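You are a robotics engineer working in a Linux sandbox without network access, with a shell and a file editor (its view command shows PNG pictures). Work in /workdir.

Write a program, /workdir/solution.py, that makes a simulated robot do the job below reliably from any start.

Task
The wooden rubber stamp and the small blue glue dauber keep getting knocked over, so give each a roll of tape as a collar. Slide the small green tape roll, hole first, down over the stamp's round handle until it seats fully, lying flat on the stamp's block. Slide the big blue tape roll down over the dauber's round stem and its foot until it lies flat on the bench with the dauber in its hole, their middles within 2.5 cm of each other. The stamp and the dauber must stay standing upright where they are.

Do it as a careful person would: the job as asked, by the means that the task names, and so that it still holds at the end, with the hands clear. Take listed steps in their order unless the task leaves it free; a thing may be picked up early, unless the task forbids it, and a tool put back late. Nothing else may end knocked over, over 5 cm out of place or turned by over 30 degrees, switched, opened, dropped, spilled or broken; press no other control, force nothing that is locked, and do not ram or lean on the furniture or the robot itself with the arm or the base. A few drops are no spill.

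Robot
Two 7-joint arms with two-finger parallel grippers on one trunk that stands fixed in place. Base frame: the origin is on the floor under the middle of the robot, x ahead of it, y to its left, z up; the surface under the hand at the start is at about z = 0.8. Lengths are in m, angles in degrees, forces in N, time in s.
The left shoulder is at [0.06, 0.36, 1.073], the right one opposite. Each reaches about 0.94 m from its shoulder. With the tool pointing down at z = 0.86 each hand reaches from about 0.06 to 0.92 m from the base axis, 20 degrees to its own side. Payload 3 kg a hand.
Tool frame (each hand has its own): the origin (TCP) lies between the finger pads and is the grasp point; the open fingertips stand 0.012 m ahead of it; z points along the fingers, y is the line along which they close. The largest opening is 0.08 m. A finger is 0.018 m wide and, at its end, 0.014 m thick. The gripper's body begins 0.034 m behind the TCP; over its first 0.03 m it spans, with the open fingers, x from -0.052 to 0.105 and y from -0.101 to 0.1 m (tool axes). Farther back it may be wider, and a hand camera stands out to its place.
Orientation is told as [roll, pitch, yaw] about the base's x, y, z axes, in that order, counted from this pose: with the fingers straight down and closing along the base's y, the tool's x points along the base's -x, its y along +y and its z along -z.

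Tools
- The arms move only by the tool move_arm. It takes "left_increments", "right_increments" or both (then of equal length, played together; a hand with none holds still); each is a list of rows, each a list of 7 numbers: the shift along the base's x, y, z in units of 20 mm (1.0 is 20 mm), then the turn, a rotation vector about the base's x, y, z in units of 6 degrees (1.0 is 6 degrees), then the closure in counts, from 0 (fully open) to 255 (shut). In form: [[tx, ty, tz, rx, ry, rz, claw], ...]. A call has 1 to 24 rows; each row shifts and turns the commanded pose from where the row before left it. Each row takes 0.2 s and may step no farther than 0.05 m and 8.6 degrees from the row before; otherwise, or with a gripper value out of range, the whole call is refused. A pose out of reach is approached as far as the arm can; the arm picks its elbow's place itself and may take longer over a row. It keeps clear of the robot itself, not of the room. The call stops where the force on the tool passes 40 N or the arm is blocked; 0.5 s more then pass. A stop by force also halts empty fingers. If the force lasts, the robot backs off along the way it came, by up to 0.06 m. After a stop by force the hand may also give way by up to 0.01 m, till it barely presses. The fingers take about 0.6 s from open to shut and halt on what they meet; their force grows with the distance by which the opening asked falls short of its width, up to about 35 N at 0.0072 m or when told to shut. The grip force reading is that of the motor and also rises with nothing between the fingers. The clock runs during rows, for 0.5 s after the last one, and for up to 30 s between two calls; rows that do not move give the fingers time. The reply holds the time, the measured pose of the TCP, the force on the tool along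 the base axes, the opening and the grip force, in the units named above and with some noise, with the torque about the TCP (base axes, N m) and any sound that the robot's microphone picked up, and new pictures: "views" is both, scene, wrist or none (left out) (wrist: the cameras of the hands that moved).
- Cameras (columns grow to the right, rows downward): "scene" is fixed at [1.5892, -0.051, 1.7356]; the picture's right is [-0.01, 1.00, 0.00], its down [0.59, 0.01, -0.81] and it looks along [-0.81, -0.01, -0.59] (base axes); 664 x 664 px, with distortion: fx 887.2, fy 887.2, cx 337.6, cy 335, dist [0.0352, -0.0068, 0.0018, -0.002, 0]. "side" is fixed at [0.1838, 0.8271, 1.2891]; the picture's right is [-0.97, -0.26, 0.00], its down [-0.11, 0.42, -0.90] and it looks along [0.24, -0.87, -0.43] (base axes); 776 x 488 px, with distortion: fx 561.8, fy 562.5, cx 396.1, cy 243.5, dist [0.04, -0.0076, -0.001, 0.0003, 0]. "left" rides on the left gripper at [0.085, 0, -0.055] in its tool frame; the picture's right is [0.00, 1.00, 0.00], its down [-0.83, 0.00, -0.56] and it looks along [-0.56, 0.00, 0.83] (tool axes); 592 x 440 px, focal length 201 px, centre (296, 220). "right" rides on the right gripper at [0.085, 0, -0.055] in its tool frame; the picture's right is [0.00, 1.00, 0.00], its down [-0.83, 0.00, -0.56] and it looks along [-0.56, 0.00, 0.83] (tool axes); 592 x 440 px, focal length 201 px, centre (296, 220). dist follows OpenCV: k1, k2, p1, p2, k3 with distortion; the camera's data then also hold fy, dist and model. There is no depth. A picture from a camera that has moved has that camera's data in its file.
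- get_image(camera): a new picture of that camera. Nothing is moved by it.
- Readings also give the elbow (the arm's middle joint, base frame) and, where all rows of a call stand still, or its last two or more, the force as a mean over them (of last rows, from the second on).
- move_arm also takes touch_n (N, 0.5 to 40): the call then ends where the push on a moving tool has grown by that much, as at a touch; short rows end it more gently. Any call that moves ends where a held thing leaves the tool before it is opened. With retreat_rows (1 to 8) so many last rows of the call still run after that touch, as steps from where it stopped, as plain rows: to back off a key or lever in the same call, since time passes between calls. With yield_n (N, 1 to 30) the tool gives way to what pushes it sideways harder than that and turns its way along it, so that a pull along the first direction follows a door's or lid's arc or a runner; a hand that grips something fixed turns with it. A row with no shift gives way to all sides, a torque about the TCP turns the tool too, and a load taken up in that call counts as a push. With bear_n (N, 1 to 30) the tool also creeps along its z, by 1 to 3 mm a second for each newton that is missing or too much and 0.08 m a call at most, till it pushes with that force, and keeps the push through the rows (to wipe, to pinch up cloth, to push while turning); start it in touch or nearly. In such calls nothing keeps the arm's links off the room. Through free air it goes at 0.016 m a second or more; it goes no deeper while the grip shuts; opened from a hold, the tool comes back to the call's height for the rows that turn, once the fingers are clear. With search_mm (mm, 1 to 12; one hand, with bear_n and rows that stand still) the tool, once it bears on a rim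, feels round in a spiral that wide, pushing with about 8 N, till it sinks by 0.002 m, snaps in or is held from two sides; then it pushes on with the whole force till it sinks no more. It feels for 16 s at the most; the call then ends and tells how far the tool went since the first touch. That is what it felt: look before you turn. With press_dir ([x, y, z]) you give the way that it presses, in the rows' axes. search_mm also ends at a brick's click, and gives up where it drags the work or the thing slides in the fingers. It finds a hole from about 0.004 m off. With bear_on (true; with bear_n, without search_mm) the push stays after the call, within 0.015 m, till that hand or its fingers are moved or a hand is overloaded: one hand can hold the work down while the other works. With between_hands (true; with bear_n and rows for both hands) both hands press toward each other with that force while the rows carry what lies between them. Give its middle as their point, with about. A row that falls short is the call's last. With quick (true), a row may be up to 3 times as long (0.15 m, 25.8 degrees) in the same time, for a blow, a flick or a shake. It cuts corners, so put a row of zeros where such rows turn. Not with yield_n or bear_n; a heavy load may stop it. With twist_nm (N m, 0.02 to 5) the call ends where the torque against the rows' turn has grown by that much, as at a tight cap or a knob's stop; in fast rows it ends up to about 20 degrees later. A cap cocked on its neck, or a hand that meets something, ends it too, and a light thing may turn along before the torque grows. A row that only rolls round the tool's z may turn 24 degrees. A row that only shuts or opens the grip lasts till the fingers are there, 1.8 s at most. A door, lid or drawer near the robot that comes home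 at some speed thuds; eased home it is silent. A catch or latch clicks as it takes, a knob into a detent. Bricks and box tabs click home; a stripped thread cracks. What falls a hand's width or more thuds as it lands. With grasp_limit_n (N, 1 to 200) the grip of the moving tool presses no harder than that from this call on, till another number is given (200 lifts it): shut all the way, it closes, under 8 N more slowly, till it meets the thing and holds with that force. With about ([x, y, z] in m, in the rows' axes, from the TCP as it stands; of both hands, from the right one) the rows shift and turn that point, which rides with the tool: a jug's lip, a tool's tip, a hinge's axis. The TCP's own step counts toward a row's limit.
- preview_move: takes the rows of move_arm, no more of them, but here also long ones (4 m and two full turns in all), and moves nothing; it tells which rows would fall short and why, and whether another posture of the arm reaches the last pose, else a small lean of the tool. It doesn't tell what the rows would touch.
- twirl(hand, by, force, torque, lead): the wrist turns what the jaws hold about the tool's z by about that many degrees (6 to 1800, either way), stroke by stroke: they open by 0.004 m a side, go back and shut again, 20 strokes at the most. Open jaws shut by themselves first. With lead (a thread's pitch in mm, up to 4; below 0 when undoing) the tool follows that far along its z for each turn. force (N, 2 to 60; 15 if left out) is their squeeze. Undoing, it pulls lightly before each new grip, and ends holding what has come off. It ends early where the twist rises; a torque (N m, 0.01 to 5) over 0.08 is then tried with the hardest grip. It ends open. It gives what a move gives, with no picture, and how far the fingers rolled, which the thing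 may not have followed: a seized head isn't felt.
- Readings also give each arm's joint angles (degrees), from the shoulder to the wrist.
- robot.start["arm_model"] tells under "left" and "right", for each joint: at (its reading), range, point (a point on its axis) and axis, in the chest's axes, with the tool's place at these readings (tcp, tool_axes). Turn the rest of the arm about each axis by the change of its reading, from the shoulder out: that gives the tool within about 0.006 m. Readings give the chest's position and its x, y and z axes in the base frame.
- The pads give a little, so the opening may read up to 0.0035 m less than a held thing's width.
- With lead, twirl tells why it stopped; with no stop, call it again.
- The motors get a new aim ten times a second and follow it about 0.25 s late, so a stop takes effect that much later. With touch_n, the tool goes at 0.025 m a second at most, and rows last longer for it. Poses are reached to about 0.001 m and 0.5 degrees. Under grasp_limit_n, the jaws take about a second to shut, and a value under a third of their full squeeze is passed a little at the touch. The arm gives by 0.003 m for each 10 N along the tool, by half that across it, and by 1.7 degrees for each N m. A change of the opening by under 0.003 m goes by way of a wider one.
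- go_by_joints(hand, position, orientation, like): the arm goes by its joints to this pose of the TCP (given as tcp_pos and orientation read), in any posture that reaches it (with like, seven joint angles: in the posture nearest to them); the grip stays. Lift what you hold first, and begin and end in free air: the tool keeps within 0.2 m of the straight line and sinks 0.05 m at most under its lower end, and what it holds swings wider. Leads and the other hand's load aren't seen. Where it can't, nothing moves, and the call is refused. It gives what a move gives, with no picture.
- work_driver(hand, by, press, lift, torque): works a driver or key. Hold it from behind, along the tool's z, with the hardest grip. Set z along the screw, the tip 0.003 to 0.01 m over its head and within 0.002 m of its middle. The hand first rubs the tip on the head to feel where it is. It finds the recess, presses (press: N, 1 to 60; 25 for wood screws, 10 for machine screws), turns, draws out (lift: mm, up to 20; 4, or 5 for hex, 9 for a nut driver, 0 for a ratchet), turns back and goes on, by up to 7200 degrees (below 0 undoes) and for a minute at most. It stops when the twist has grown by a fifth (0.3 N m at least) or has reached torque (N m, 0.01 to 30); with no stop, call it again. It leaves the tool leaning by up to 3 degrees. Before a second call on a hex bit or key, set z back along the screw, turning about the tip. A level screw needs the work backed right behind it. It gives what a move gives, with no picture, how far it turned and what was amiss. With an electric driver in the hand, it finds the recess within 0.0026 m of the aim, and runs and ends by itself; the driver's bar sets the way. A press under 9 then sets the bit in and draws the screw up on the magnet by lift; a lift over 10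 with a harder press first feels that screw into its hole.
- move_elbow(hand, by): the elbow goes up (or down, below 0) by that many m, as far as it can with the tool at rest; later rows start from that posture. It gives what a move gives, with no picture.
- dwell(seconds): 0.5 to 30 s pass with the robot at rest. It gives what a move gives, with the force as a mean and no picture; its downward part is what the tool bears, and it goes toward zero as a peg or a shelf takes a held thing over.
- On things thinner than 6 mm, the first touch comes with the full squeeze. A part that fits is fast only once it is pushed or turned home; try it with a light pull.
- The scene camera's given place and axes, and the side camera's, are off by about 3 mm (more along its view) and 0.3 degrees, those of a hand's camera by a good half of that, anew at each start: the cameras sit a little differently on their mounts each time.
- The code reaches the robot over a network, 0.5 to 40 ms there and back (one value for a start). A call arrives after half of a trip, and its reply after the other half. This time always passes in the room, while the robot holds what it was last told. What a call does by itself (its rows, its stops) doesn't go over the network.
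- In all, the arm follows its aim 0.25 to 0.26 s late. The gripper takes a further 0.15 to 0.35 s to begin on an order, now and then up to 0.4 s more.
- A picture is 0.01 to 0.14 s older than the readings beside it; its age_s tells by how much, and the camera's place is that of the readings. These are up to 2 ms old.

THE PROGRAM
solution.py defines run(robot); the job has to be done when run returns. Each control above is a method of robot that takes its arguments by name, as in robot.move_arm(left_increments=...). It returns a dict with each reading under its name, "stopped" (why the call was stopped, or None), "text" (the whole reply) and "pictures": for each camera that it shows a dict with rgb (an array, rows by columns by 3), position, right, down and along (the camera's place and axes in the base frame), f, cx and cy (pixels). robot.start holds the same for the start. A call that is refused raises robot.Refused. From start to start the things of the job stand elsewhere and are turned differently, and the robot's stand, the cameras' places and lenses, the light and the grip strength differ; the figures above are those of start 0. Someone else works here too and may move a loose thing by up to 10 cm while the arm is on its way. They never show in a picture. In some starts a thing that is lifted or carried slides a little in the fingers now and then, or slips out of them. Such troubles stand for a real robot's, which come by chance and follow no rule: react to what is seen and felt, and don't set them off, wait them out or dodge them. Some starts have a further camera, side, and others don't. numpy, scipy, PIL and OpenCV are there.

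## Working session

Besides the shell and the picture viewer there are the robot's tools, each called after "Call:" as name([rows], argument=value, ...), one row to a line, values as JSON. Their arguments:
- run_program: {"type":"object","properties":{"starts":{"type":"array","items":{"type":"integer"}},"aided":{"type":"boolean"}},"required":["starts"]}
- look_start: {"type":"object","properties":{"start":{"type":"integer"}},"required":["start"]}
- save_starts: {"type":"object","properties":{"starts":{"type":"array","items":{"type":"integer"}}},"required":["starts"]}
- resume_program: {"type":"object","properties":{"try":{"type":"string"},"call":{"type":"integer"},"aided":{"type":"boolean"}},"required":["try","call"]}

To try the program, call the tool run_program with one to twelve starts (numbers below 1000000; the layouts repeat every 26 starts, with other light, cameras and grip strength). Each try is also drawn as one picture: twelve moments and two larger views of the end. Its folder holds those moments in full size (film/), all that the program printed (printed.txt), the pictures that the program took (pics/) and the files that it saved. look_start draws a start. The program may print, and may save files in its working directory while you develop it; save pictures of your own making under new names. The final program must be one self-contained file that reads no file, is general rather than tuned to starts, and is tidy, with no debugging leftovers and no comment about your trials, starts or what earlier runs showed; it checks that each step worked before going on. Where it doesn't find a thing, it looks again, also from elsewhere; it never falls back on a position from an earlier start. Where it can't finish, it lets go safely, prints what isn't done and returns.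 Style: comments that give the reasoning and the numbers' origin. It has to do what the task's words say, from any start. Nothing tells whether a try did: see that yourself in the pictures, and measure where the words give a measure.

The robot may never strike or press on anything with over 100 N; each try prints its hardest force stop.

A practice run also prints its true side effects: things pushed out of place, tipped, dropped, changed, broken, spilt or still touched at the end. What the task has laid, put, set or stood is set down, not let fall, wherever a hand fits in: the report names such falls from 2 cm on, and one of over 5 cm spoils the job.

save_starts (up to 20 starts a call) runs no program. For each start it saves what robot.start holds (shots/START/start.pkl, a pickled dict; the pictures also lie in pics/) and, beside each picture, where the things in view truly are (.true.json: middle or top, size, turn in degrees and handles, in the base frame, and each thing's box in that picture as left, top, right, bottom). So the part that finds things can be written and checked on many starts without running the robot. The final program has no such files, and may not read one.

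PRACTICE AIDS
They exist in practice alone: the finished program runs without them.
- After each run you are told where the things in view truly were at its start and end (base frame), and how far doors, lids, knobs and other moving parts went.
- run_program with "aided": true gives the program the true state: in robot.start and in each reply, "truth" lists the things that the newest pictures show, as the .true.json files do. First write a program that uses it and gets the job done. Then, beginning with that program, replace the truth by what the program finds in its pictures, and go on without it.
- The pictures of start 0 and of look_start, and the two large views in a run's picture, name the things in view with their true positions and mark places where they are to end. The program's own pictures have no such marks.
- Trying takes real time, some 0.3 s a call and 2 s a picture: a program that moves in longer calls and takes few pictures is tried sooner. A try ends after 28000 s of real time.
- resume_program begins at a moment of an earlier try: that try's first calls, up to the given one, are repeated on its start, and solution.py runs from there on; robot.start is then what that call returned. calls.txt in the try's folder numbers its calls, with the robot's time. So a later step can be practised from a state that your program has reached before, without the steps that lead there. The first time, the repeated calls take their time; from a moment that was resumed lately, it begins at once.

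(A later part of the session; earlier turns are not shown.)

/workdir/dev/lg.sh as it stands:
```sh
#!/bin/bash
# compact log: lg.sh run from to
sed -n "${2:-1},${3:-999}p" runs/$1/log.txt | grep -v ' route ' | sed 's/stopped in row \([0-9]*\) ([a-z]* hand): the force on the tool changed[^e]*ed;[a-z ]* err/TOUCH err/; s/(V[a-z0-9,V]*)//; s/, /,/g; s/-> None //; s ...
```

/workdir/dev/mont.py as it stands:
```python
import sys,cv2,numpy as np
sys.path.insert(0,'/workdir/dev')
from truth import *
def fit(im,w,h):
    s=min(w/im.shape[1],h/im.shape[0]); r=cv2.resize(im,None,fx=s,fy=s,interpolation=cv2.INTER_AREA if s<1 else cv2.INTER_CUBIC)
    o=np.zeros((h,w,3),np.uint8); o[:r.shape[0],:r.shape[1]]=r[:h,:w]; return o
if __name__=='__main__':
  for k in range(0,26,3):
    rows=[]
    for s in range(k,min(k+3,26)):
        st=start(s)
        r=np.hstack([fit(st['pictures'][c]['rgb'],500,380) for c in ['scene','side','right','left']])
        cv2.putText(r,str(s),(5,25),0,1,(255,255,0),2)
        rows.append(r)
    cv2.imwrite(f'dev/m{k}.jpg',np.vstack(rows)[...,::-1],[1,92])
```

Call:
run_program(starts=[104,124,126,122,106,109,19,24,25,115,127,108])

```text
start 104: the program ran to its end; ended at 151 s after 73 calls; force stops 0; side effects: none; picture: runs/014_start104/film.png
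truly, at the start (base frame, m): insulating tape middle [0.525, -0.312, 0.809], turned -166.0 degrees; rubber stamp middle [0.816, -0.335, 0.839], turned 179.0 degrees; masking tape middle [0.431, 0.301, 0.812], turned 124.0 degrees; steel bench top top [0.688, -0.075, 0.8], turned -90.0 degrees; pine blank middle [0.635, -0.038, 0.834], turned -89.0 degrees; pine blank middle [0.636, -0.036, 0.822], turned -91.0 degrees; pine blank middle [0.636, -0.038, 0.81], turned -88.0 degrees; cork pad middle [0.631, 0.115, 0.811], turned -90.0 degrees; cork pad middle [0.632, 0.113, 0.808], turned -93.0 degrees; cork pad middle [0.631, 0.116, 0.805], turned -88.0 degrees; green cork tray middle [0.631, 0.115, 0.809], turned -90.0 degrees; blue parts box middle [0.636, -0.095, 0.822], turned -90.0 degrees; blue transfer lever middle [0.863, 0.045, 0.883], turned to -25.0 degrees (shut -25.0, open 25.0); red press lever middle [0.863, -0.015, 0.883], turned to -25.0 degrees (shut -25.0, open 25.0); pine blank middle [0.638, -0.153, 0.834], turned -88.0 degrees; cork glue pot middle [0.757, -0.06, 0.815], turned -90.0 degrees
truly, at the end (base frame, m): insulating tape middle [0.816, -0.335, 0.826], turned 56.0 degrees; rubber stamp middle [0.816, -0.335, 0.839], turned 179.0 degrees; masking tape middle [0.434, -0.316, 0.812], turned 121.0 degrees; steel bench top top [0.688, -0.075, 0.8], turned -90.0 degrees
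truly, parts that move: blue transfer lever turns from -25 (shut) to 25 (open) degrees: -25 at the start, -25 to -25 on the way, -25 at the end; red press lever turns from -25 (shut) to 25 (open) degrees: -25 at the start, -25 to -25 on the way, -25 at the end; press platen slides from 0 (shut) to 70 (open) mm: -0 at the start, -0 to -0 on the way, -0 at the end; clamp pad slides from 0 (shut) to 30 (open) mm: -0 at the start, -0 to -0 on the way, -0 at the end; fittings drawer slides from 0 (shut) to 340 (open) mm: 0 at the start, 0 to 0 on the way, 0 at the end; black vacuum lever turns from -25 (shut) to 25 (open) degrees: -25 at the start, -25 to -25 on the way, -25 at the end; yellow clamp lever turns from -25 (shut) to 25 (open) degrees: -25 at the start, -25 to -25 on the way, -25 at the end; tools drawer slides from 0 (shut) to 340 (open) mm: 0 at the start, 0 to 0 on the way, 0 at the end
Setback: the green tape roll has moved under the hand.
Setback: there is less room at the green tape roll than it seemed from afar.
Done: the green tape roll around the rubber stamp.
Done: the blue tape roll around the glue dauber.

start 124: the program ran to its end; ended at 237 s after 138 calls; force stops 0; side effects: none; picture: runs/014_start124/film.png
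truly, at the start (base frame, m): insulating tape middle [0.407, -0.3, 0.809], turned 36.0 degrees; rubber stamp middle [0.787, -0.309, 0.839], turned 81.0 degrees; masking tape middle [0.428, 0.378, 0.812], turned -74.0 degrees; steel bench top top [0.738, -0.075, 0.8], turned -90.0 degrees; cork pad middle [0.665, 0.144, 0.811], turned -90.0 degrees; cork pad middle [0.666, 0.142, 0.808], turned -93.0 degrees; cork pad middle [0.665, 0.145, 0.805], turned -88.0 degrees; green cork tray middle [0.665, 0.144, 0.809], turned -90.0 degrees; pine blank middle [0.669, -0.009, 0.834], turned -89.0 degrees; pine blank middle [0.67, -0.007, 0.822], turned -90.0 degrees; pine blank middle [0.67, -0.009, 0.81], turned -88.0 degrees; grooved pine coaster middle [0.655, 0.284, 0.806], turned -82.0 degrees; blue glue dauber middle [0.481, -0.287, 0.826], turned -90.0 degrees; blue parts box middle [0.67, -0.066, 0.822], turned -90.0 degrees; pine blank middle [0.672, -0.124, 0.834], turned -88.0 degrees; cork glue pot middle [0.793, -0.031, 0.815], turned -90.0 degrees
truly, at the end (base frame, m): insulating tape middle [0.789, -0.304, 0.826], turned -6.0 degrees; rubber stamp middle [0.787, -0.309, 0.839], turned 81.0 degrees; masking tape middle [0.482, -0.28, 0.812], turned -151.0 degrees; steel bench top top [0.738, -0.075, 0.8], turned -90.0 degrees
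truly, parts that move: press platen slides from 0 (shut) to 70 (open) mm: -0 at the start, -0 to -0 on the way, -0 at the end; clamp pad slides from 0 (shut) to 30 (open) mm: -0 at the start, -0 to -0 on the way, -0 at the end; fittings drawer slides from 0 (shut) to 340 (open) mm: 0 at the start, 0 to 0 on the way, 0 at the end; packing drawer slides from 0 (shut) to 340 (open) mm: 0 at the start, 0 to 0 on the way, 0 at the end; black vacuum lever turns from -25 (shut) to 25 (open) degrees: -25 at the start, -25 to -25 on the way, -25 at the end; yellow clamp lever turns from -25 (shut) to 25 (open) degrees: -25 at the start, -25 to -25 on the way, -25 at the end; red press lever turns from -25 (shut) to 25 (open) degrees: -25 at the start, -25 to -25 on the way, -25 at the end; tools drawer slides from 0 (shut) to 340 (open) mm: 0 at the start, 0 to 0 on the way, 0 at the end
Setback: there is less room at the green tape roll than it seemed from afar.
Setback: the green tape roll has slipped out of the fingers.
Setback: there is less room at the green tape roll than it seemed from afar.
Setback: the blue tape roll has slipped out of the fingers.
Setback: the blue tape roll has slipped out of the fingers.
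Setback: the blue tape roll has slipped out of the fingers.
Done: the green tape roll around the rubber stamp.
Done: the blue tape roll around the glue dauber.

start 126: the program ran to its end; ended at 130 s after 77 calls; force stops 0; side effects: none; picture: runs/014_start126/film.png
truly, at the start (base frame, m): insulating tape middle [0.502, -0.008, 0.809], turned 157.0 degrees; rubber stamp middle [0.584, -0.409, 0.839], turned 9.0 degrees; masking tape middle [0.405, 0.237, 0.812], turned 35.0 degrees; steel bench top top [0.738, 0.025, 0.8], turned -90.0 degrees; blue glue dauber middle [0.506, 0.087, 0.826], turned -90.0 degrees; pine blank middle [0.669, 0.043, 0.834], turned -89.0 degrees; cork pad middle [0.665, 0.196, 0.811], turned -90.0 degrees; cork pad middle [0.666, 0.194, 0.808], turned -93.0 degrees; pine blank middle [0.67, 0.045, 0.822], turned -91.0 degrees; cork pad middle [0.665, 0.197, 0.805], turned -88.0 degrees; green cork tray middle [0.665, 0.196, 0.809], turned -90.0 degrees; pine blank middle [0.67, 0.043, 0.81], turned -88.0 degrees; press platen middle [0.751, -0.343, 0.946], slid to -0.0 (shut 0.0, open 0.07); blue parts box middle [0.67, -0.014, 0.822], turned -90.0 degrees; pine blank middle [0.672, -0.072, 0.834], turned -88.0 degrees; grooved pine coaster middle [0.655, 0.336, 0.806], turned -82.0 degrees
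truly, at the end (base frame, m): insulating tape middle [0.582, -0.41, 0.826], turned 126.0 degrees; rubber stamp middle [0.584, -0.409, 0.839], turned 9.0 degrees; masking tape middle [0.498, 0.088, 0.812], turned 10.0 degrees; steel bench top top [0.738, 0.025, 0.8], turned -90.0 degrees
truly, parts that move: press platen slides from 0 (shut) to 70 (open) mm: -0 at the start, -0 to -0 on the way, -0 at the end; clamp pad slides from 0 (shut) to 30 (open) mm: -0 at the start, -0 to -0 on the way, -0 at the end; fittings drawer slides from 0 (shut) to 340 (open) mm: 0 at the start, 0 to 0 on the way, 0 at the end; packing drawer slides from 0 (shut) to 340 (open) mm: 0 at the start, 0 to 0 on the way, 0 at the end; transfer pusher slides from 0 (shut) to 122 (open) mm: -0 at the start, -0 to -0 on the way, -0 at the end; tools drawer slides from 0 (shut) to 340 (open) mm: 0 at the start, 0 to 0 on the way, 0 at the end; stock drawer slides from 0 (shut) to 340 (open) mm: 0 at the start, 0 to 0 on the way, 0 at the end
Setback: the green tape roll has slipped out of the fingers.
Done: the green tape roll around the rubber stamp.
Done: the blue tape roll around the glue dauber.

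start 122: the program ran to its end; ended at 121 s after 61 calls; force stops 0; side effects: none; picture: runs/014_start122/film.png
truly, at the start (base frame, m): insulating tape middle [0.525, -0.172, 0.809], turned -64.0 degrees; rubber stamp middle [0.84, -0.079, 0.839], turned 145.0 degrees; masking tape middle [0.406, 0.361, 0.812], turned -90.0 degrees; steel bench top top [0.688, 0.125, 0.8], turned -90.0 degrees; press platen middle [0.701, -0.243, 0.946], slid to -0.0 (shut 0.0, open 0.07); pine blank middle [0.619, 0.195, 0.834], turned -89.0 degrees; pine blank middle [0.62, 0.197, 0.822], turned -90.0 degrees; grooved pine coaster middle [0.719, -0.364, 0.864], turned -90.0 degrees; pine blank middle [0.62, 0.195, 0.81], turned -88.0 degrees; clamp pad middle [0.577, -0.334, 0.83], slid to -0.0 (shut 0.0, open 0.03); cork pad middle [0.615, 0.348, 0.811], turned -90.0 degrees; cork pad middle [0.616, 0.346, 0.808], turned -93.0 degrees; cork pad middle [0.615, 0.349, 0.805], turned -88.0 degrees; green cork tray middle [0.615, 0.348, 0.809], turned -90.0 degrees; blue parts box middle [0.62, 0.138, 0.822], turned -90.0 degrees; pine blank middle [0.622, 0.08, 0.834], turned -88.0 degrees
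truly, at the end (base frame, m): insulating tape middle [0.842, -0.08, 0.826], turned 13.0 degrees; rubber stamp middle [0.841, -0.079, 0.839], turned 145.0 degrees; masking tape middle [0.325, 0.109, 0.812], turned -29.0 degrees; steel bench top top [0.688, 0.125, 0.8], turned -90.0 degrees
truly, parts that move: press platen slides from 0 (shut) to 70 (open) mm: -0 at the start, -0 to -0 on the way, -0 at the end; clamp pad slides from 0 (shut) to 30 (open) mm: -0 at the start, -0 to -0 on the way, -0 at the end; fittings drawer slides from 0 (shut) to 340 (open) mm: 0 at the start, 0 to 0 on the way, 0 at the end; transfer pusher slides from 0 (shut) to 122 (open) mm: -0 at the start, -0 to -0 on the way, -0 at the end; packing drawer slides from 0 (shut) to 340 (open) mm: 0 at the start, 0 to 0 on the way, 0 at the end; black vacuum lever turns from -25 (shut) to 25 (open) degrees: -25 at the start, -25 to -25 on the way, -25 at the end; yellow clamp lever turns from -25 (shut) to 25 (open) degrees: -25 at the start, -25 to -25 on the way, -25 at the end; red press lever turns from -25 (shut) to 25 (open) degrees: -25 at the start, -25 to -25 on the way, -25 at the end
Done: the green tape roll around the rubber stamp.
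Done: the blue tape roll around the glue dauber.

start 106: the program ran to its end; ended at 152 s after 96 calls; force stops 0; side effects: none; picture: runs/014_start106/film.png
truly, at the start (base frame, m): insulating tape middle [0.427, -0.185, 0.809], turned -172.0 degrees; rubber stamp middle [0.538, -0.122, 0.839], turned -29.0 degrees; masking tape middle [0.393, 0.294, 0.812], turned 99.0 degrees; steel bench top top [0.738, 0.025, 0.8], turned -90.0 degrees; press platen middle [0.751, -0.343, 0.946], slid to -0.0 (shut 0.0, open 0.07); pine blank middle [0.672, -0.019, 0.834], turned -88.0 degrees; pine blank middle [0.671, -0.019, 0.822], turned -88.0 degrees; pine blank middle [0.672, -0.019, 0.81], turned -90.0 degrees; blue glue dauber middle [0.498, 0.135, 0.826], turned -90.0 degrees; cork pad middle [0.665, 0.249, 0.811], turned -90.0 degrees; cork pad middle [0.666, 0.247, 0.808], turned -93.0 degrees; pine blank middle [0.669, 0.096, 0.834], turned -89.0 degrees; blue parts box middle [0.67, 0.039, 0.822], turned -90.0 degrees; cork pad middle [0.665, 0.25, 0.805], turned -88.0 degrees; green cork tray middle [0.665, 0.249, 0.809], turned -90.0 degrees; pine blank middle [0.67, 0.098, 0.822], turned -91.0 degrees
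truly, at the end (base frame, m): insulating tape middle [0.537, -0.123, 0.826], turned -133.0 degrees; rubber stamp middle [0.538, -0.122, 0.839], turned -29.0 degrees; masking tape middle [0.49, 0.134, 0.812], turned -40.0 degrees; steel bench top top [0.738, 0.025, 0.8], turned -90.0 degrees
truly, parts that move: press platen slides from 0 (shut) to 70 (open) mm: -0 at the start, -0 to -0 on the way, -0 at the end; fittings drawer slides from 0 (shut) to 340 (open) mm: 0 at the start, 0 to 0 on the way, 0 at the end; clamp pad slides from 0 (shut) to 30 (open) mm: -0 at the start, -0 to -0 on the way, -0 at the end; packing drawer slides from 0 (shut) to 340 (open) mm: 0 at the start, 0 to 0 on the way, 0 at the end; tools drawer slides from 0 (shut) to 340 (open) mm: 0 at the start, 0 to 0 on the way, 0 at the end; stock drawer slides from 0 (shut) to 340 (open) mm: 0 at the start, 0 to 0 on the way, 0 at the end
Setback: the green tape roll had slid to the fingertips and was laid down.
Setback: the blue tape roll has slipped out of the fingers.
Done: the green tape roll around the rubber stamp.
Done: the blue tape roll around the glue dauber.

start 109: the program ran to its end; ended at 161 s after 102 calls; force stops 0; side effects: none; picture: runs/014_start109/film.png
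truly, at the start (base frame, m): insulating tape middle [0.447, -0.334, 0.809], turned 141.0 degrees; rubber stamp middle [0.631, -0.039, 0.839], turned 93.0 degrees; masking tape middle [0.567, 0.306, 0.812], turned 87.0 degrees; steel bench top top [0.838, -0.025, 0.8], turned -90.0 degrees; blue glue dauber middle [0.473, 0.036, 0.826], turned -90.0 degrees; press platen middle [0.851, -0.393, 0.946], slid to -0.0 (shut 0.0, open 0.07); pine blank middle [0.772, -0.07, 0.834], turned -88.0 degrees; pine blank middle [0.771, -0.07, 0.822], turned -88.0 degrees; cork pad middle [0.765, 0.198, 0.811], turned -90.0 degrees; cork pad middle [0.766, 0.196, 0.808], turned -93.0 degrees; cork pad middle [0.765, 0.199, 0.805], turned -88.0 degrees; green cork tray middle [0.765, 0.198, 0.809], turned -90.0 degrees; pine blank middle [0.772, -0.07, 0.81], turned -90.0 degrees; pine blank middle [0.769, 0.045, 0.834], turned -89.0 degrees; pine blank middle [0.77, 0.047, 0.822], turned -91.0 degrees; tools drawer middle [0.557, 0.257, 0.675], slid to 0.0 (shut 0.0, open 0.34)
truly, at the end (base frame, m): insulating tape middle [0.631, -0.039, 0.826], turned 14.0 degrees; rubber stamp middle [0.631, -0.039, 0.839], turned 93.0 degrees; masking tape middle [0.47, 0.042, 0.812], turned 67.0 degrees; steel bench top top [0.838, -0.025, 0.8], turned -90.0 degrees
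truly, parts that move: press platen slides from 0 (shut) to 70 (open) mm: -0 at the start, -0 to -0 on the way, -0 at the end; tools drawer slides from 0 (shut) to 340 (open) mm: 0 at the start, 0 to 0 on the way, 0 at the end; clamp pad slides from 0 (shut) to 30 (open) mm: -0 at the start, -0 to -0 on the way, -0 at the end; fittings drawer slides from 0 (shut) to 340 (open) mm: 0 at the start, 0 to 0 on the way, 0 at the end; packing drawer slides from 0 (shut) to 340 (open) mm: 0 at the start, 0 to 0 on the way, 0 at the end; transfer pusher slides from 0 (shut) to 122 (open) mm: -0 at the start, -0 to -0 on the way, -0 at the end; stock drawer slides from 0 (shut) to 340 (open) mm: 0 at the start, 0 to 0 on the way, 0 at the end
Setback: the green tape roll has moved under the hand.
Setback: the green tape roll has slipped out of the fingers.
Setback: the blue tape roll has slipped out of the fingers.
Done: the green tape roll around the rubber stamp.
Done: the blue tape roll around the glue dauber.

start 19: the program ran to its end; ended at 111 s after 76 calls; force stops 0; side effects: none; picture: runs/014_start19/film.png
truly, at the start (base frame, m): insulating tape middle [0.419, -0.465, 0.809], turned 127.0 degrees; rubber stamp middle [0.573, -0.371, 0.839], turned 89.0 degrees; masking tape middle [0.407, 0.051, 0.812], turned -174.0 degrees; steel bench top top [0.738, -0.075, 0.8], turned -90.0 degrees; blue glue dauber middle [0.44, -0.265, 0.826], turned -90.0 degrees; clamp pad middle [0.627, -0.534, 0.83], slid to -0.0 (shut 0.0, open 0.03); press platen middle [0.751, -0.443, 0.946], slid to -0.0 (shut 0.0, open 0.07); pine blank middle [0.669, -0.054, 0.834], turned -89.0 degrees; fittings drawer middle [0.456, -0.357, 0.675], slid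 to 0.0 (shut 0.0, open 0.34); pine blank middle [0.67, -0.052, 0.822], turned -90.0 degrees; pine blank middle [0.672, -0.169, 0.834], turned -88.0 degrees; pine blank middle [0.67, -0.054, 0.81], turned -88.0 degrees; blue parts box middle [0.67, -0.111, 0.822], turned -90.0 degrees; pine blank middle [0.671, -0.169, 0.822], turned -88.0 degrees; pine blank middle [0.672, -0.169, 0.81], turned -90.0 degrees; grooved pine coaster middle [0.769, -0.564, 0.864], turned -90.0 degrees
truly, at the end (base frame, m): insulating tape middle [0.573, -0.371, 0.826], turned -131.0 degrees; rubber stamp middle [0.573, -0.371, 0.839], turned 89.0 degrees; masking tape middle [0.448, -0.267, 0.812], turned 155.0 degrees; steel bench top top [0.738, -0.075, 0.8], turned -90.0 degrees
truly, parts that move: clamp pad slides from 0 (shut) to 30 (open) mm: -0 at the start, -0 to -0 on the way, -0 at the end; press platen slides from 0 (shut) to 70 (open) mm: -0 at the start, -0 to -0 on the way, -0 at the end; fittings drawer slides from 0 (shut) to 340 (open) mm: 0 at the start, 0 to 0 on the way, 0 at the end; transfer pusher slides from 0 (shut) to 122 (open) mm: -0 at the start, -0 to -0 on the way, -0 at the end; packing drawer slides from 0 (shut) to 340 (open) mm: 0 at the start, 0 to 0 on the way, 0 at the end; tools drawer slides from 0 (shut) to 340 (open) mm: 0 at the start, 0 to 0 on the way, 0 at the end; stock drawer slides from 0 (shut) to 340 (open) mm: 0 at the start, 0 to 0 on the way, 0 at the end
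Setback: the glue dauber does not show under the roll.
Setback: the glue dauber does not show under the roll.
Done: the green tape roll around the rubber stamp.
Done: the blue tape roll around the glue dauber.

start 24: the program ran to its end; ended at 119 s after 69 calls; force stops 0; side effects: none; picture: runs/014_start24/film.png
truly, at the start (base frame, m): insulating tape middle [0.334, -0.273, 0.809], turned 174.0 degrees; rubber stamp middle [0.615, -0.261, 0.839], turned 141.0 degrees; masking tape middle [0.465, 0.474, 0.812], turned 120.0 degrees; steel bench top top [0.738, 0.025, 0.8], turned -90.0 degrees; pine blank middle [0.669, 0.09, 0.834], turned -89.0 degrees; pine blank middle [0.67, 0.092, 0.822], turned -91.0 degrees; cork pad middle [0.665, 0.243, 0.811], turned -90.0 degrees; cork pad middle [0.666, 0.241, 0.808], turned -93.0 degrees; cork pad middle [0.665, 0.244, 0.805], turned -88.0 degrees; green cork tray middle [0.665, 0.243, 0.809], turned -90.0 degrees; pine blank middle [0.67, 0.09, 0.81], turned -88.0 degrees; press platen middle [0.751, -0.343, 0.946], slid to -0.0 (shut 0.0, open 0.07); blue parts box middle [0.67, 0.033, 0.822], turned -90.0 degrees; blue glue dauber middle [0.478, -0.017, 0.826], turned -90.0 degrees; pine blank middle [0.672, -0.025, 0.834], turned -88.0 degrees; pine blank middle [0.671, -0.025, 0.822], turned -88.0 degrees
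truly, at the end (base frame, m): insulating tape middle [0.615, -0.26, 0.826], turned -92.0 degrees; rubber stamp middle [0.615, -0.261, 0.839], turned 141.0 degrees; masking tape middle [0.471, -0.02, 0.812], turned 12.0 degrees; steel bench top top [0.738, 0.025, 0.8], turned -90.0 degrees
truly, parts that move: press platen slides from 0 (shut) to 70 (open) mm: -0 at the start, -0 to -0 on the way, -0 at the end; clamp pad slides from 0 (shut) to 30 (open) mm: -0 at the start, -0 to -0 on the way, -0 at the end; fittings drawer slides from 0 (shut) to 340 (open) mm: 0 at the start, 0 to 0 on the way, 0 at the end; packing drawer slides from 0 (shut) to 340 (open) mm: 0 at the start, 0 to 0 on the way, 0 at the end; transfer pusher slides from 0 (shut) to 122 (open) mm: -0 at the start, -0 to -0 on the way, -0 at the end; tools drawer slides from 0 (shut) to 340 (open) mm: 0 at the start, 0 to 0 on the way, 0 at the end; stock drawer slides from 0 (shut) to 340 (open) mm: 0 at the start, 0 to 0 on the way, 0 at the end
Setback: the green tape roll has moved under the hand.
Done: the green tape roll around the rubber stamp.
Done: the blue tape roll around the glue dauber.

start 25: the program ran to its end; ended at 165 s after 103 calls; force stops 0; side effects: none; picture: runs/014_start25/film.png
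truly, at the start (base frame, m): insulating tape middle [0.575, -0.305, 0.809], turned 122.0 degrees; rubber stamp middle [0.695, -0.316, 0.839], turned 45.0 degrees; masking tape middle [0.489, 0.197, 0.812], turned -134.0 degrees; steel bench top top [0.788, -0.075, 0.8], turned -90.0 degrees; press platen middle [0.801, -0.443, 0.946], slid to -0.0 (shut 0.0, open 0.07); blue glue dauber middle [0.448, -0.164, 0.826], turned -90.0 degrees; cork pad middle [0.715, 0.092, 0.811], turned -90.0 degrees; cork pad middle [0.716, 0.09, 0.808], turned -93.0 degrees; pine blank middle [0.719, -0.061, 0.834], turned -89.0 degrees; cork pad middle [0.715, 0.093, 0.805], turned -88.0 degrees; green cork tray middle [0.715, 0.092, 0.809], turned -90.0 degrees; pine blank middle [0.72, -0.059, 0.822], turned -90.0 degrees; pine blank middle [0.72, -0.061, 0.81], turned -88.0 degrees; clamp pad middle [0.677, -0.534, 0.83], slid to -0.0 (shut 0.0, open 0.03); blue parts box middle [0.72, -0.118, 0.822], turned -90.0 degrees; grooved pine coaster middle [0.705, 0.232, 0.806], turned -82.0 degrees
truly, at the end (base frame, m): insulating tape middle [0.694, -0.314, 0.826], turned 86.0 degrees; rubber stamp middle [0.695, -0.316, 0.839], turned 45.0 degrees; masking tape middle [0.454, -0.168, 0.812], turned 139.0 degrees; steel bench top top [0.788, -0.075, 0.8], turned -90.0 degrees
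truly, parts that move: press platen slides from 0 (shut) to 70 (open) mm: -0 at the start, -0 to -0 on the way, -0 at the end; clamp pad slides from 0 (shut) to 30 (open) mm: -0 at the start, -0 to -0 on the way, -0 at the end; fittings drawer slides from 0 (shut) to 340 (open) mm: 0 at the start, 0 to 0 on the way, 0 at the end; tools drawer slides from 0 (shut) to 340 (open) mm: 0 at the start, 0 to 0 on the way, 0 at the end
Setback: the green tape roll has moved under the hand.
Setback: the green tape roll had slid to the fingertips and was laid down.
Setback: the blue tape roll has slipped out of the fingers.
Done: the green tape roll around the rubber stamp.
Done: the blue tape roll around the glue dauber.

start 115: the program ran to its end; ended at 139 s after 83 calls; force stops 0; side effects: none; picture: runs/014_start115/film.png
truly, at the start (base frame, m): insulating tape middle [0.275, -0.241, 0.809], turned 127.0 degrees; rubber stamp middle [0.756, -0.104, 0.839], turned -90.0 degrees; masking tape middle [0.31, 0.183, 0.812], turned 4.0 degrees; steel bench top top [0.638, 0.075, 0.8], turned -90.0 degrees; press platen middle [0.651, -0.293, 0.946], slid to -0.0 (shut 0.0, open 0.07); clamp pad middle [0.527, -0.384, 0.83], slid to -0.0 (shut 0.0, open 0.03); grooved pine coaster middle [0.669, -0.415, 0.864], turned -90.0 degrees; cork pad middle [0.565, 0.297, 0.811], turned -90.0 degrees; cork pad middle [0.566, 0.295, 0.808], turned -93.0 degrees; cork pad middle [0.565, 0.298, 0.805], turned -88.0 degrees; green cork tray middle [0.565, 0.297, 0.809], turned -90.0 degrees; pine blank middle [0.569, 0.144, 0.834], turned -89.0 degrees; blue glue dauber middle [0.403, 0.226, 0.826], turned -90.0 degrees; pine blank middle [0.57, 0.146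, 0.822], turned -91.0 degrees; pine blank middle [0.572, 0.029, 0.834], turned -88.0 degrees; grooved pine coaster middle [0.555, 0.437, 0.806], turned -82.0 degrees
truly, at the end (base frame, m): insulating tape middle [0.755, -0.105, 0.826], turned -105.0 degrees; rubber stamp middle [0.756, -0.105, 0.839], turned -90.0 degrees; masking tape middle [0.397, 0.222, 0.812], turned -23.0 degrees; steel bench top top [0.638, 0.075, 0.8], turned -90.0 degrees; clear acrylic offcut middle [0.444, -0.654, 0.755], turned -108.0 degrees; short grey plastic strip middle [0.52, -0.668, 0.808], turned -90.0 degrees; long grey plastic bar middle [0.52, -0.731, 0.809], turned -90.0 degrees
truly, parts that move: press platen slides from 0 (shut) to 70 (open) mm: -0 at the start, -0 to -0 on the way, -0 at the end; clamp pad slides from 0 (shut) to 30 (open) mm: -0 at the start, -0 to -0 on the way, -0 at the end; transfer pusher slides from 0 (shut) to 122 (open) mm: -0 at the start, -0 to -0 on the way, -0 at the end; black vacuum lever turns from -25 (shut) to 25 (open) degrees: -25 at the start, -25 to -25 on the way, -25 at the end; yellow clamp lever turns from -25 (shut) to 25 (open) degrees: -25 at the start, -25 to -25 on the way, -25 at the end; fittings drawer slides from 0 (shut) to 340 (open) mm: 0 at the start, 0 to 0 on the way, 0 at the end; packing drawer slides from 0 (shut) to 340 (open) mm: 0 at the start, 0 to 0 on the way, 0 at the end; red press lever turns from -25 (shut) to 25 (open) degrees: -25 at the start, -25 to -25 on the way, -25 at the end
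Setback: the green tape roll has moved under the hand.
Setback: the green tape roll has slipped out of the fingers.
Done: the green tape roll around the rubber stamp.
Done: the blue tape roll around the glue dauber.

start 127: the program ran to its end; ended at 103 s after 60 calls; force stops 0; side effects: none; picture: runs/014_start127/film.png
truly, at the start (base frame, m): insulating tape middle [0.508, -0.185, 0.809], turned -48.0 degrees; rubber stamp middle [0.858, -0.133, 0.839], turned 45.0 degrees; masking tape middle [0.41, 0.33, 0.812], turned 166.0 degrees; steel bench top top [0.788, -0.025, 0.8], turned -90.0 degrees; cork pad middle [0.715, 0.184, 0.811], turned -90.0 degrees; cork pad middle [0.716, 0.182, 0.808], turned -93.0 degrees; cork pad middle [0.715, 0.185, 0.805], turned -88.0 degrees; green cork tray middle [0.715, 0.184, 0.809], turned -90.0 degrees; blue glue dauber middle [0.492, -0.003, 0.826], turned -90.0 degrees; pine blank middle [0.719, 0.031, 0.834], turned -89.0 degrees; pine blank middle [0.72, 0.033, 0.822], turned -90.0 degrees; grooved pine coaster middle [0.705, 0.324, 0.806], turned -82.0 degrees; pine blank middle [0.72, 0.031, 0.81], turned -88.0 degrees; blue parts box middle [0.72, -0.026, 0.822], turned -90.0 degrees; pine blank middle [0.722, -0.084, 0.834], turned -88.0 degrees; press platen middle [0.801, -0.393, 0.946], slid to -0.0 (shut 0.0, open 0.07)
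truly, at the end (base frame, m): insulating tape middle [0.859, -0.134, 0.826], turned 157.0 degrees; rubber stamp middle [0.858, -0.133, 0.839], turned 45.0 degrees; masking tape middle [0.484, -0.003, 0.812], turned 42.0 degrees; steel bench top top [0.788, -0.025, 0.8], turned -90.0 degrees
truly, parts that move: press platen slides from 0 (shut) to 70 (open) mm: -0 at the start, -0 to -0 on the way, -0 at the end; clamp pad slides from 0 (shut) to 30 (open) mm: -0 at the start, -0 to -0 on the way, -0 at the end; fittings drawer slides from 0 (shut) to 340 (open) mm: 0 at the start, 0 to 0 on the way, 0 at the end; packing drawer slides from 0 (shut) to 340 (open) mm: 0 at the start, 0 to 0 on the way, 0 at the end; black vacuum lever turns from -25 (shut) to 25 (open) degrees: -25 at the start, -25 to -25 on the way, -25 at the end; yellow clamp lever turns from -25 (shut) to 25 (open) degrees: -25 at the start, -25 to -25 on the way, -25 at the end; red press lever turns from -25 (shut) to 25 (open) degrees: -25 at the start, -25 to -25 on the way, -25 at the end; tools drawer slides from 0 (shut) to 340 (open) mm: 0 at the start, 0 to 0 on the way, 0 at the end
Done: the green tape roll around the rubber stamp.
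Done: the blue tape roll around the glue dauber.

start 108: the program ran to its end; ended at 105 s after 66 calls; force stops 0; side effects: none; picture: runs/014_start108/film.png
truly, at the start (base frame, m): insulating tape middle [0.378, -0.161, 0.809], turned 15.0 degrees; rubber stamp middle [0.479, -0.199, 0.839], turned -78.0 degrees; masking tape middle [0.396, 0.152, 0.812], turned 95.0 degrees; steel bench top top [0.738, -0.025, 0.8], turned -90.0 degrees; press platen middle [0.751, -0.393, 0.946], slid to -0.0 (shut 0.0, open 0.07); cork pad middle [0.665, 0.196, 0.811], turned -90.0 degrees; cork pad middle [0.666, 0.194, 0.808], turned -93.0 degrees; pine blank middle [0.669, 0.043, 0.834], turned -89.0 degrees; cork pad middle [0.665, 0.197, 0.805], turned -88.0 degrees; green cork tray middle [0.665, 0.196, 0.809], turned -90.0 degrees; pine blank middle [0.672, -0.072, 0.834], turned -88.0 degrees; pine blank middle [0.67, 0.045, 0.822], turned -91.0 degrees; pine blank middle [0.671, -0.072, 0.822], turned -88.0 degrees; blue glue dauber middle [0.372, -0.017, 0.826], turned -90.0 degrees; pine blank middle [0.67, 0.043, 0.81], turned -88.0 degrees; pine blank middle [0.672, -0.072, 0.81], turned -90.0 degrees
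truly, at the end (base frame, m): insulating tape middle [0.479, -0.2, 0.826], turned 12.0 degrees; rubber stamp middle [0.479, -0.199, 0.839], turned -78.0 degrees; masking tape middle [0.374, -0.024, 0.812], turned 91.0 degrees
truly, parts that move: press platen slides from 0 (shut) to 70 (open) mm: -0 at the start, -0 to -0 on the way, -0 at the end; clamp pad slides from 0 (shut) to 30 (open) mm: -0 at the start, -0 to -0 on the way, -0 at the end; fittings drawer slides from 0 (shut) to 340 (open) mm: 0 at the start, 0 to 0 on the way, 0 at the end; packing drawer slides from 0 (shut) to 340 (open) mm: 0 at the start, 0 to 0 on the way, 0 at the end; tools drawer slides from 0 (shut) to 340 (open) mm: 0 at the start, 0 to 0 on the way, 0 at the end
Setback: the green tape roll has moved under the hand.
Done: the green tape roll around the rubber stamp.
Done: the blue tape roll around the glue dauber.
```

```bash
cd /workdir; dev/ev.sh 014; cat dev/wrap.py; cat dev/ev.sh dev/sm.sh dev/showp.py
```

```text
014_start104: r12 r45 r40 r0  touches 1 looks 0 minconf 0 0.889 0.8985  glimpse 0.5236 
014_start106: l12 l45 l0 l0  touches 3 looks 0 minconf 0.7176 0.7935 0.8566  glimpse 0.6178 
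014_start108: r12 r35 r0  touches 2 looks 0 minconf 0 0.8098 0.9011  glimpse 0.949 
014_start109: r25 r45 r45 r0 l0  touches 2 looks 0 minconf 0 0.8726 0.8864  glimpse 0.9135 
014_start115: r25 r25 r35 r0  touches 2 looks 0 minconf 0 0.9147 0.9169  glimpse 0.9283 
014_start122: l40 l0  touches 2 looks 0 minconf 0.8764 0.917 0.9269  glimpse 0.9126 
014_start124: r25 r25 r25 r25 r0 r0 r0 r0  touches 1 looks 0 minconf 0.6797 0.8363 0.8813  glimpse 0.8827 
014_start126: r-12 r-12 r0  touches 1 looks 0 minconf 0.7197 0.7486 0.7709  glimpse 0.9537 
014_start127: r12 r0  touches 1 looks 0 minconf 0.8048 0.8072 0.8301  glimpse 0.9857 
014_start19: r35 r0  touches 2 looks 0 minconf 0.907 0.9104 0.9118  glimpse 0.003074 
014_start24: r45 r45 l0  touches 2 looks 0 minconf 0 0.7538 0.8102  glimpse 0.9053 
014_start25: r12 r25 r25 r0 r0  touches 2 looks 0 minconf 0 0.9081 0.9166  glimpse 0.7649 


# ===== practice wrapper =====
import pickle as _pk, time as _tm, traceback as _tb
_run=run; _LOG=[]; _PICS=[]
def _f(x):
    if isinstance(x,Pose): return 'P%s/t%.0f'%(np.round(x.p,4).tolist(),x.tilt)
    if isinstance(x,Thing): return x.name.split()[0]
    if isinstance(x,View): return 'V'+x.camera+str(getattr(x,'n',''))
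    if isinstance(x,Grip): return f'Grip({x.hand},{x.lean},{x.side})'
    if isinstance(x,np.ndarray): return str(np.round(x if x.ndim==1 else x.reshape(-1,x.shape[-1])[-1],4 if x.shape[-1]==3 else 3).tolist())
    if isinstance(x,(list,tuple)): return '('+','.join(_f(y) for y in x)+')' if len(x)<5 else '[%d]'%len(x)
    if isinstance(x,(float,np.floating)): return '%.4g'%x
    if isinstance(x,(Job,Planner,Bench,dict)): return ''
    return str(x)[:90]
def _trace(owner,name,extra=None):
    f=getattr(owner,name,None)
    if f is None: return
    def g(*a,**k):
        t0=_tm.process_time(); r='EXC'
        try: r=f(*a,**k); return r
        except Exception as e: r='EXC '+str(e); raise
        finally: _LOG.append(f"{_J[0].reading['t'] if _J else 0:6.1f} {name} {' '.join(_f(x) for x in a)} -> {_f(r)} {extra(*a) if extra else ''}"+(f" [{_tm.process_time()-t0:.1f}s]" if _tm.process_time()-t0>1 else ''))
    setattr(owner,name,g)
_J=[]
_oi=Job.__init__
def _init(s,r): _oi(s,r); _J[:]=[s]
Job.__init__=_init
_ov=Job.view
def _view(s,c,p=None):
    p=p or s.robot.get_image(camera=c)['pictures'][c]; v=_ov(s,c,p); v.n=len(_PICS)
    _PICS.append((f"t{s.reading['t']}",c,p,{**{k:x for k,x in s.reading.items() if k!='pictures'},'mount':{h:m.copy() for h,m in s.mount.items()}})); return v
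Job.view=_view
_trace(Job,'move',lambda s,h,st,*a:f"err{np.round((s.tool(h).p-np.array(st)[-1][:3])*1e3,1).tolist()} F{s.reading[h+'_force']} o{s.opening(h)} {[v for k,v in s.reading.items() if 'sound' in k or 'heard' in k] or ''}")
_trace(Job,'set_jaws',lambda s,h,o:f"o{s.opening(h)} {s.reading[h+'_grip_force']}N F{s.reading[h+'_force']}")
_trace(Job,'measure',lambda s,t,*a:_f(s.where.get(t)))
_trace(Job,'spot',lambda s,t,*a:_f(s.where.get(t)))
_trace(Job,'see_hold',lambda s,*a:_f(s.held)+' '+(_f(s.tool(s.grip.hand)*s.held) if s.grip else ''))
_trace(Job,'is_collared',lambda s,r,*a:_f(s.where.get(r)))
for _n in ('choose_grip','look_at','locate','put_down','best_stance'): _trace(Job,_n)
_trace(Planner,'route')
import sys as _sy
def _tf(name,callers):
    f=globals()[name]
    def g(*a,**k):
        r=f(*a,**k); c=_sy._getframe(1).f_code.co_name
        if c in callers: _LOG.append(f"         .{name} {_f(a[0]) if isinstance(a[0],View) else ''} {_f(a[1]) if len(a)>1 and isinstance(a[1],Thing) else ''} {_f(r)}")
        return r
    globals()[name]=g
_C=('measure','see_hold','is_collared','put_on','survey','spot','<genexpr>','pick','resurvey')
for _n in ('confirm','match','glimpse','find','find_trays','find_plan'): _tf(_n,_C)
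_ob=Job.best_collar_way
def _bcw(s,*a):
    r=_ob(s,*a)
    if s.grip: _LOG.append('         .plan '+_f(r))
    return r
Job.best_collar_way=_bcw
_os=Job.send
def _send(s,*a,**k):
    r=_os(s,*a,**k)
    r0=r; r=r and (s.reading['stopped'] or 'LEANT')
    if r and ('as much as was asked' not in r or 'leant' in s.reading['text']) or 'sound' in s.reading['text'] or 'heard' in s.reading['text']: _LOG.append('   !! '+str(r)[:75]+' '+str({k:v for k,v in s.reading.items() if k not in ('pictures','text') and not k.startswith(('left','right','chest','stopped'))}))
    return r0
Job.send=_send
def run(robot):
    try: _main(robot) if '_main' in globals() else _run(robot)
    except Exception: print(_tb.format_exc()[-900:]); raise
    finally:
        open('log.txt','w').write('\n'.join(_LOG)+'\n'); _pk.dump(_PICS[:60],open('pics.pkl','wb'))
#!/bin/bash
# one line of notable events per run
for d in runs/$1*; do r=${d#runs/}; echo "$r: $(grep -o 'Grip([a-z]*,[-0-9]*' $d/log.txt | sed 's/Grip(\(.\)[a-z]*,/\1/' | tr '\n' ' ') touches $(grep -c 'True err' $d/log.txt) looks $(grep -c ' look_at' $d/log.txt) minconf $(grep '\.confirm' $d/log.txt | sed 's/.*,\([-0-9.e]*\))$/\1/' | sort -g | head -3 | tr '\n' ' ') glimpse $(grep '\.glimpse' $d/log.txt | awk '{print $NF}' | sort -g | head -1) $(grep '!!' $d/log.txt | grep -v 'held thing' | cut -c1-200)"; done
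#!/bin/bash
# sm.sh run tfrom tto [pattern]
dev/lg.sh $1 1 2000 200 | awk -v a=${2:-0} -v b=${3:-9999} '{ if ($1 ~ /^[0-9]/) t=$1; if (t>=a && t<=b) print }' | grep -E "${4:-see_hold|EXC|!!|set_jaws [a-z]* 0 |choose|True|TOUCH|spot|\.plan|best_st|look_at|put_down|measure [rg][ul]}" | sed 's/P\[\([^]]*\)\]/\1/g; s/((\[0.0,0.0,1.0\],[0-9.]*))//' | cut -c1-150
import sys,pickle,cv2,numpy as np
from mont import fit
def sheet(ims,cols,w,h,name,labels=None):
    T=[]
    for i,im in enumerate(ims):
        t=fit(im,w,h)
        if labels: cv2.putText(t,str(labels[i]),(4,16),0,.55,(255,255,0),1,cv2.LINE_AA)
        T.append(t)
    while len(T)%cols: T.append(np.zeros_like(T[0]))
    cv2.imwrite(name,np.vstack([np.hstack(T[i:i+cols]) for i in range(0,len(T),cols)])[...,::-1],[1,92])
if __name__=='__main__':
    P=pickle.load(open(sys.argv[1],'rb'))
    print([(i,p[0],p[1]) for i,p in enumerate(P)])
    idx=eval(sys.argv[2])
    sheet([P[i][2]['rgb'] for i in idx],3,592,440,'/workdir/dev/s.jpg',[f'{i} {P[i][0]}' for i in idx])
```

```bash
cd /workdir; dev/sm.sh 014_start19 60 110 | cut -c1-200 | head -80
```

```text
 66.0 set_jaws right 0 o0.0156 21.9N F[-0.1,0.5,0.3]
 68.2 see_hold -> Vright16 -0.0008,0.0461,0.0227/t180 0.4086,0.0528,0.8796/t0
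 .plan (0.223,79.99,0)
 68.2 best_stance right [28] -> (0.1021,[0.509,-0.181,0.894,79.994,-0.003,0.308]) 
 72.1 see_hold -> Vright17 -0.0009,0.0459,0.0231/t180 0.4634,-0.1725,0.8721/t0
 72.1 measure glue Vright17 -> 0.001093 0.4404,-0.2645,0.8005/t0
 .plan (0.121,79.99,0)
 74.9 see_hold -> Vright18 -0.0006,0.0459,0.0229/t180 0.447,-0.2657,0.8714/t0
 76.3 see_hold -> Vright19 -0.0007,0.046,0.023/t180 0.4481,-0.2655,0.8584/t0
 77.1 see_hold -> Vright20 -0.0011,0.0458,0.023/t180 0.4474,-0.2657,0.8716/t0
 .plan (0.06797,80.08,0)
 77.1 best_stance right [28] -> (0.05653,[0.509,-0.18,0.896,80.084,-0.014,0.351]) 
 79.8 see_hold -> Vright21 -0.0008,0.046,0.0231/t180 0.4638,-0.1709,0.8722/t0
 79.8 measure glue Vright21 -> 8.617e-05 0.4404,-0.2645,0.8006/t0
 .plan (0.1245,80.08,0)
 82.4 see_hold -> Vright22 -0.0007,0.0462,0.0228/t180 0.4479,-0.2666,0.8738/t0
 84.0 see_hold -> Vright23 -0.0012,0.0461,0.0228/t180 0.4472,-0.2656,0.8559/t0
 84.8 see_hold -> Vright24 -0.0011,0.0457,0.0229/t180 0.4471,-0.2648,0.8735/t0
 .plan (0.06781,80.09,0)
 84.8 best_stance right [28] -> (0.05633,[0.509,-0.18,0.895,80.088,0.053,0.336]) 
 87.3 see_hold -> Vright25 -0.0008,0.0456,0.023/t180 0.4645,-0.171,0.8728/t0
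 87.3 measure glue Vright25 -> 0.0004227 0.4408,-0.2645,0.8005/t0
 .plan (0.123,80.09,0)
 90.0 see_hold -> Vright26 -0.0008,0.046,0.0232/t180 0.4462,-0.2667,0.8725/t0
 91.6 see_hold -> Vright27 -0.0009,0.0458,0.0231/t180 0.4488,-0.2646,0.8584/t0
 92.8 see_hold -> Vright28 -0.001,0.046,0.0228/t180 0.4474,-0.2666,0.8491/t0
 98.0 move right ([0.493,-0.275,0.819,80.088,-0.09,0.309]) TOUCH err[0.2,-0.3,3.4] F[0.4,-0.2,-0.5] o0.0156 
 103.8 is_collared blue glue -> True 0.4482,-0.2661,0.8/t0
```

```bash
cd /workdir; grep -n "glimpse" runs/014_start19/log.txt runs/014_start104/log.txt runs/014_start106/log.txt | cut -c1-100; cd dev; python3 showp.py ../runs/014_start19/pics.pkl "[17,18,19,23,27,28]" >/dev/null
```

```text
runs/014_start19/log.txt:44:         .glimpse Vright9 rubber 0.999
runs/014_start19/log.txt:48:         .glimpse Vright10 rubber 0.912
runs/014_start19/log.txt:52:         .glimpse Vright11 rubber 0.9564
runs/014_start19/log.txt:92:         .glimpse Vright18 glue 1
runs/014_start19/log.txt:96:         .glimpse Vright19 glue 0.003074
runs/014_start19/log.txt:113:         .glimpse Vright22 glue 1
runs/014_start19/log.txt:117:         .glimpse Vright23 glue 0.3152
runs/014_start19/log.txt:134:         .glimpse Vright26 glue 1
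runs/014_start19/log.txt:138:         .glimpse Vright27 glue 1
runs/014_start19/log.txt:142:         .glimpse Vright28 glue 0.7777
runs/014_start104/log.txt:65:         .glimpse Vright12 rubber 0.9316
runs/014_start104/log.txt:69:         .glimpse Vright13 rubber 0.9013
runs/014_start104/log.txt:73:         .glimpse Vright14 rubber 0.9135
runs/014_start104/log.txt:115:         .glimpse Vright21 glue 1
runs/014_start104/log.txt:119:         .glimpse Vright22 glue 0.5236
runs/014_start104/log.txt:123:         .glimpse Vright23 glue 0.9263
runs/014_start106/log.txt:77:         .glimpse Vleft14 rubber 0.9929
runs/014_start106/log.txt:81:         .glimpse Vleft15 rubber 0.8935
runs/014_start106/log.txt:85:         .glimpse Vleft16 rubber 0.9266
runs/014_start106/log.txt:146:         .glimpse Vleft30 glue 1
runs/014_start106/log.txt:150:         .glimpse Vleft31 glue 0.6178
runs/014_start106/log.txt:154:         .glimpse Vleft32 glue 0.9343
```

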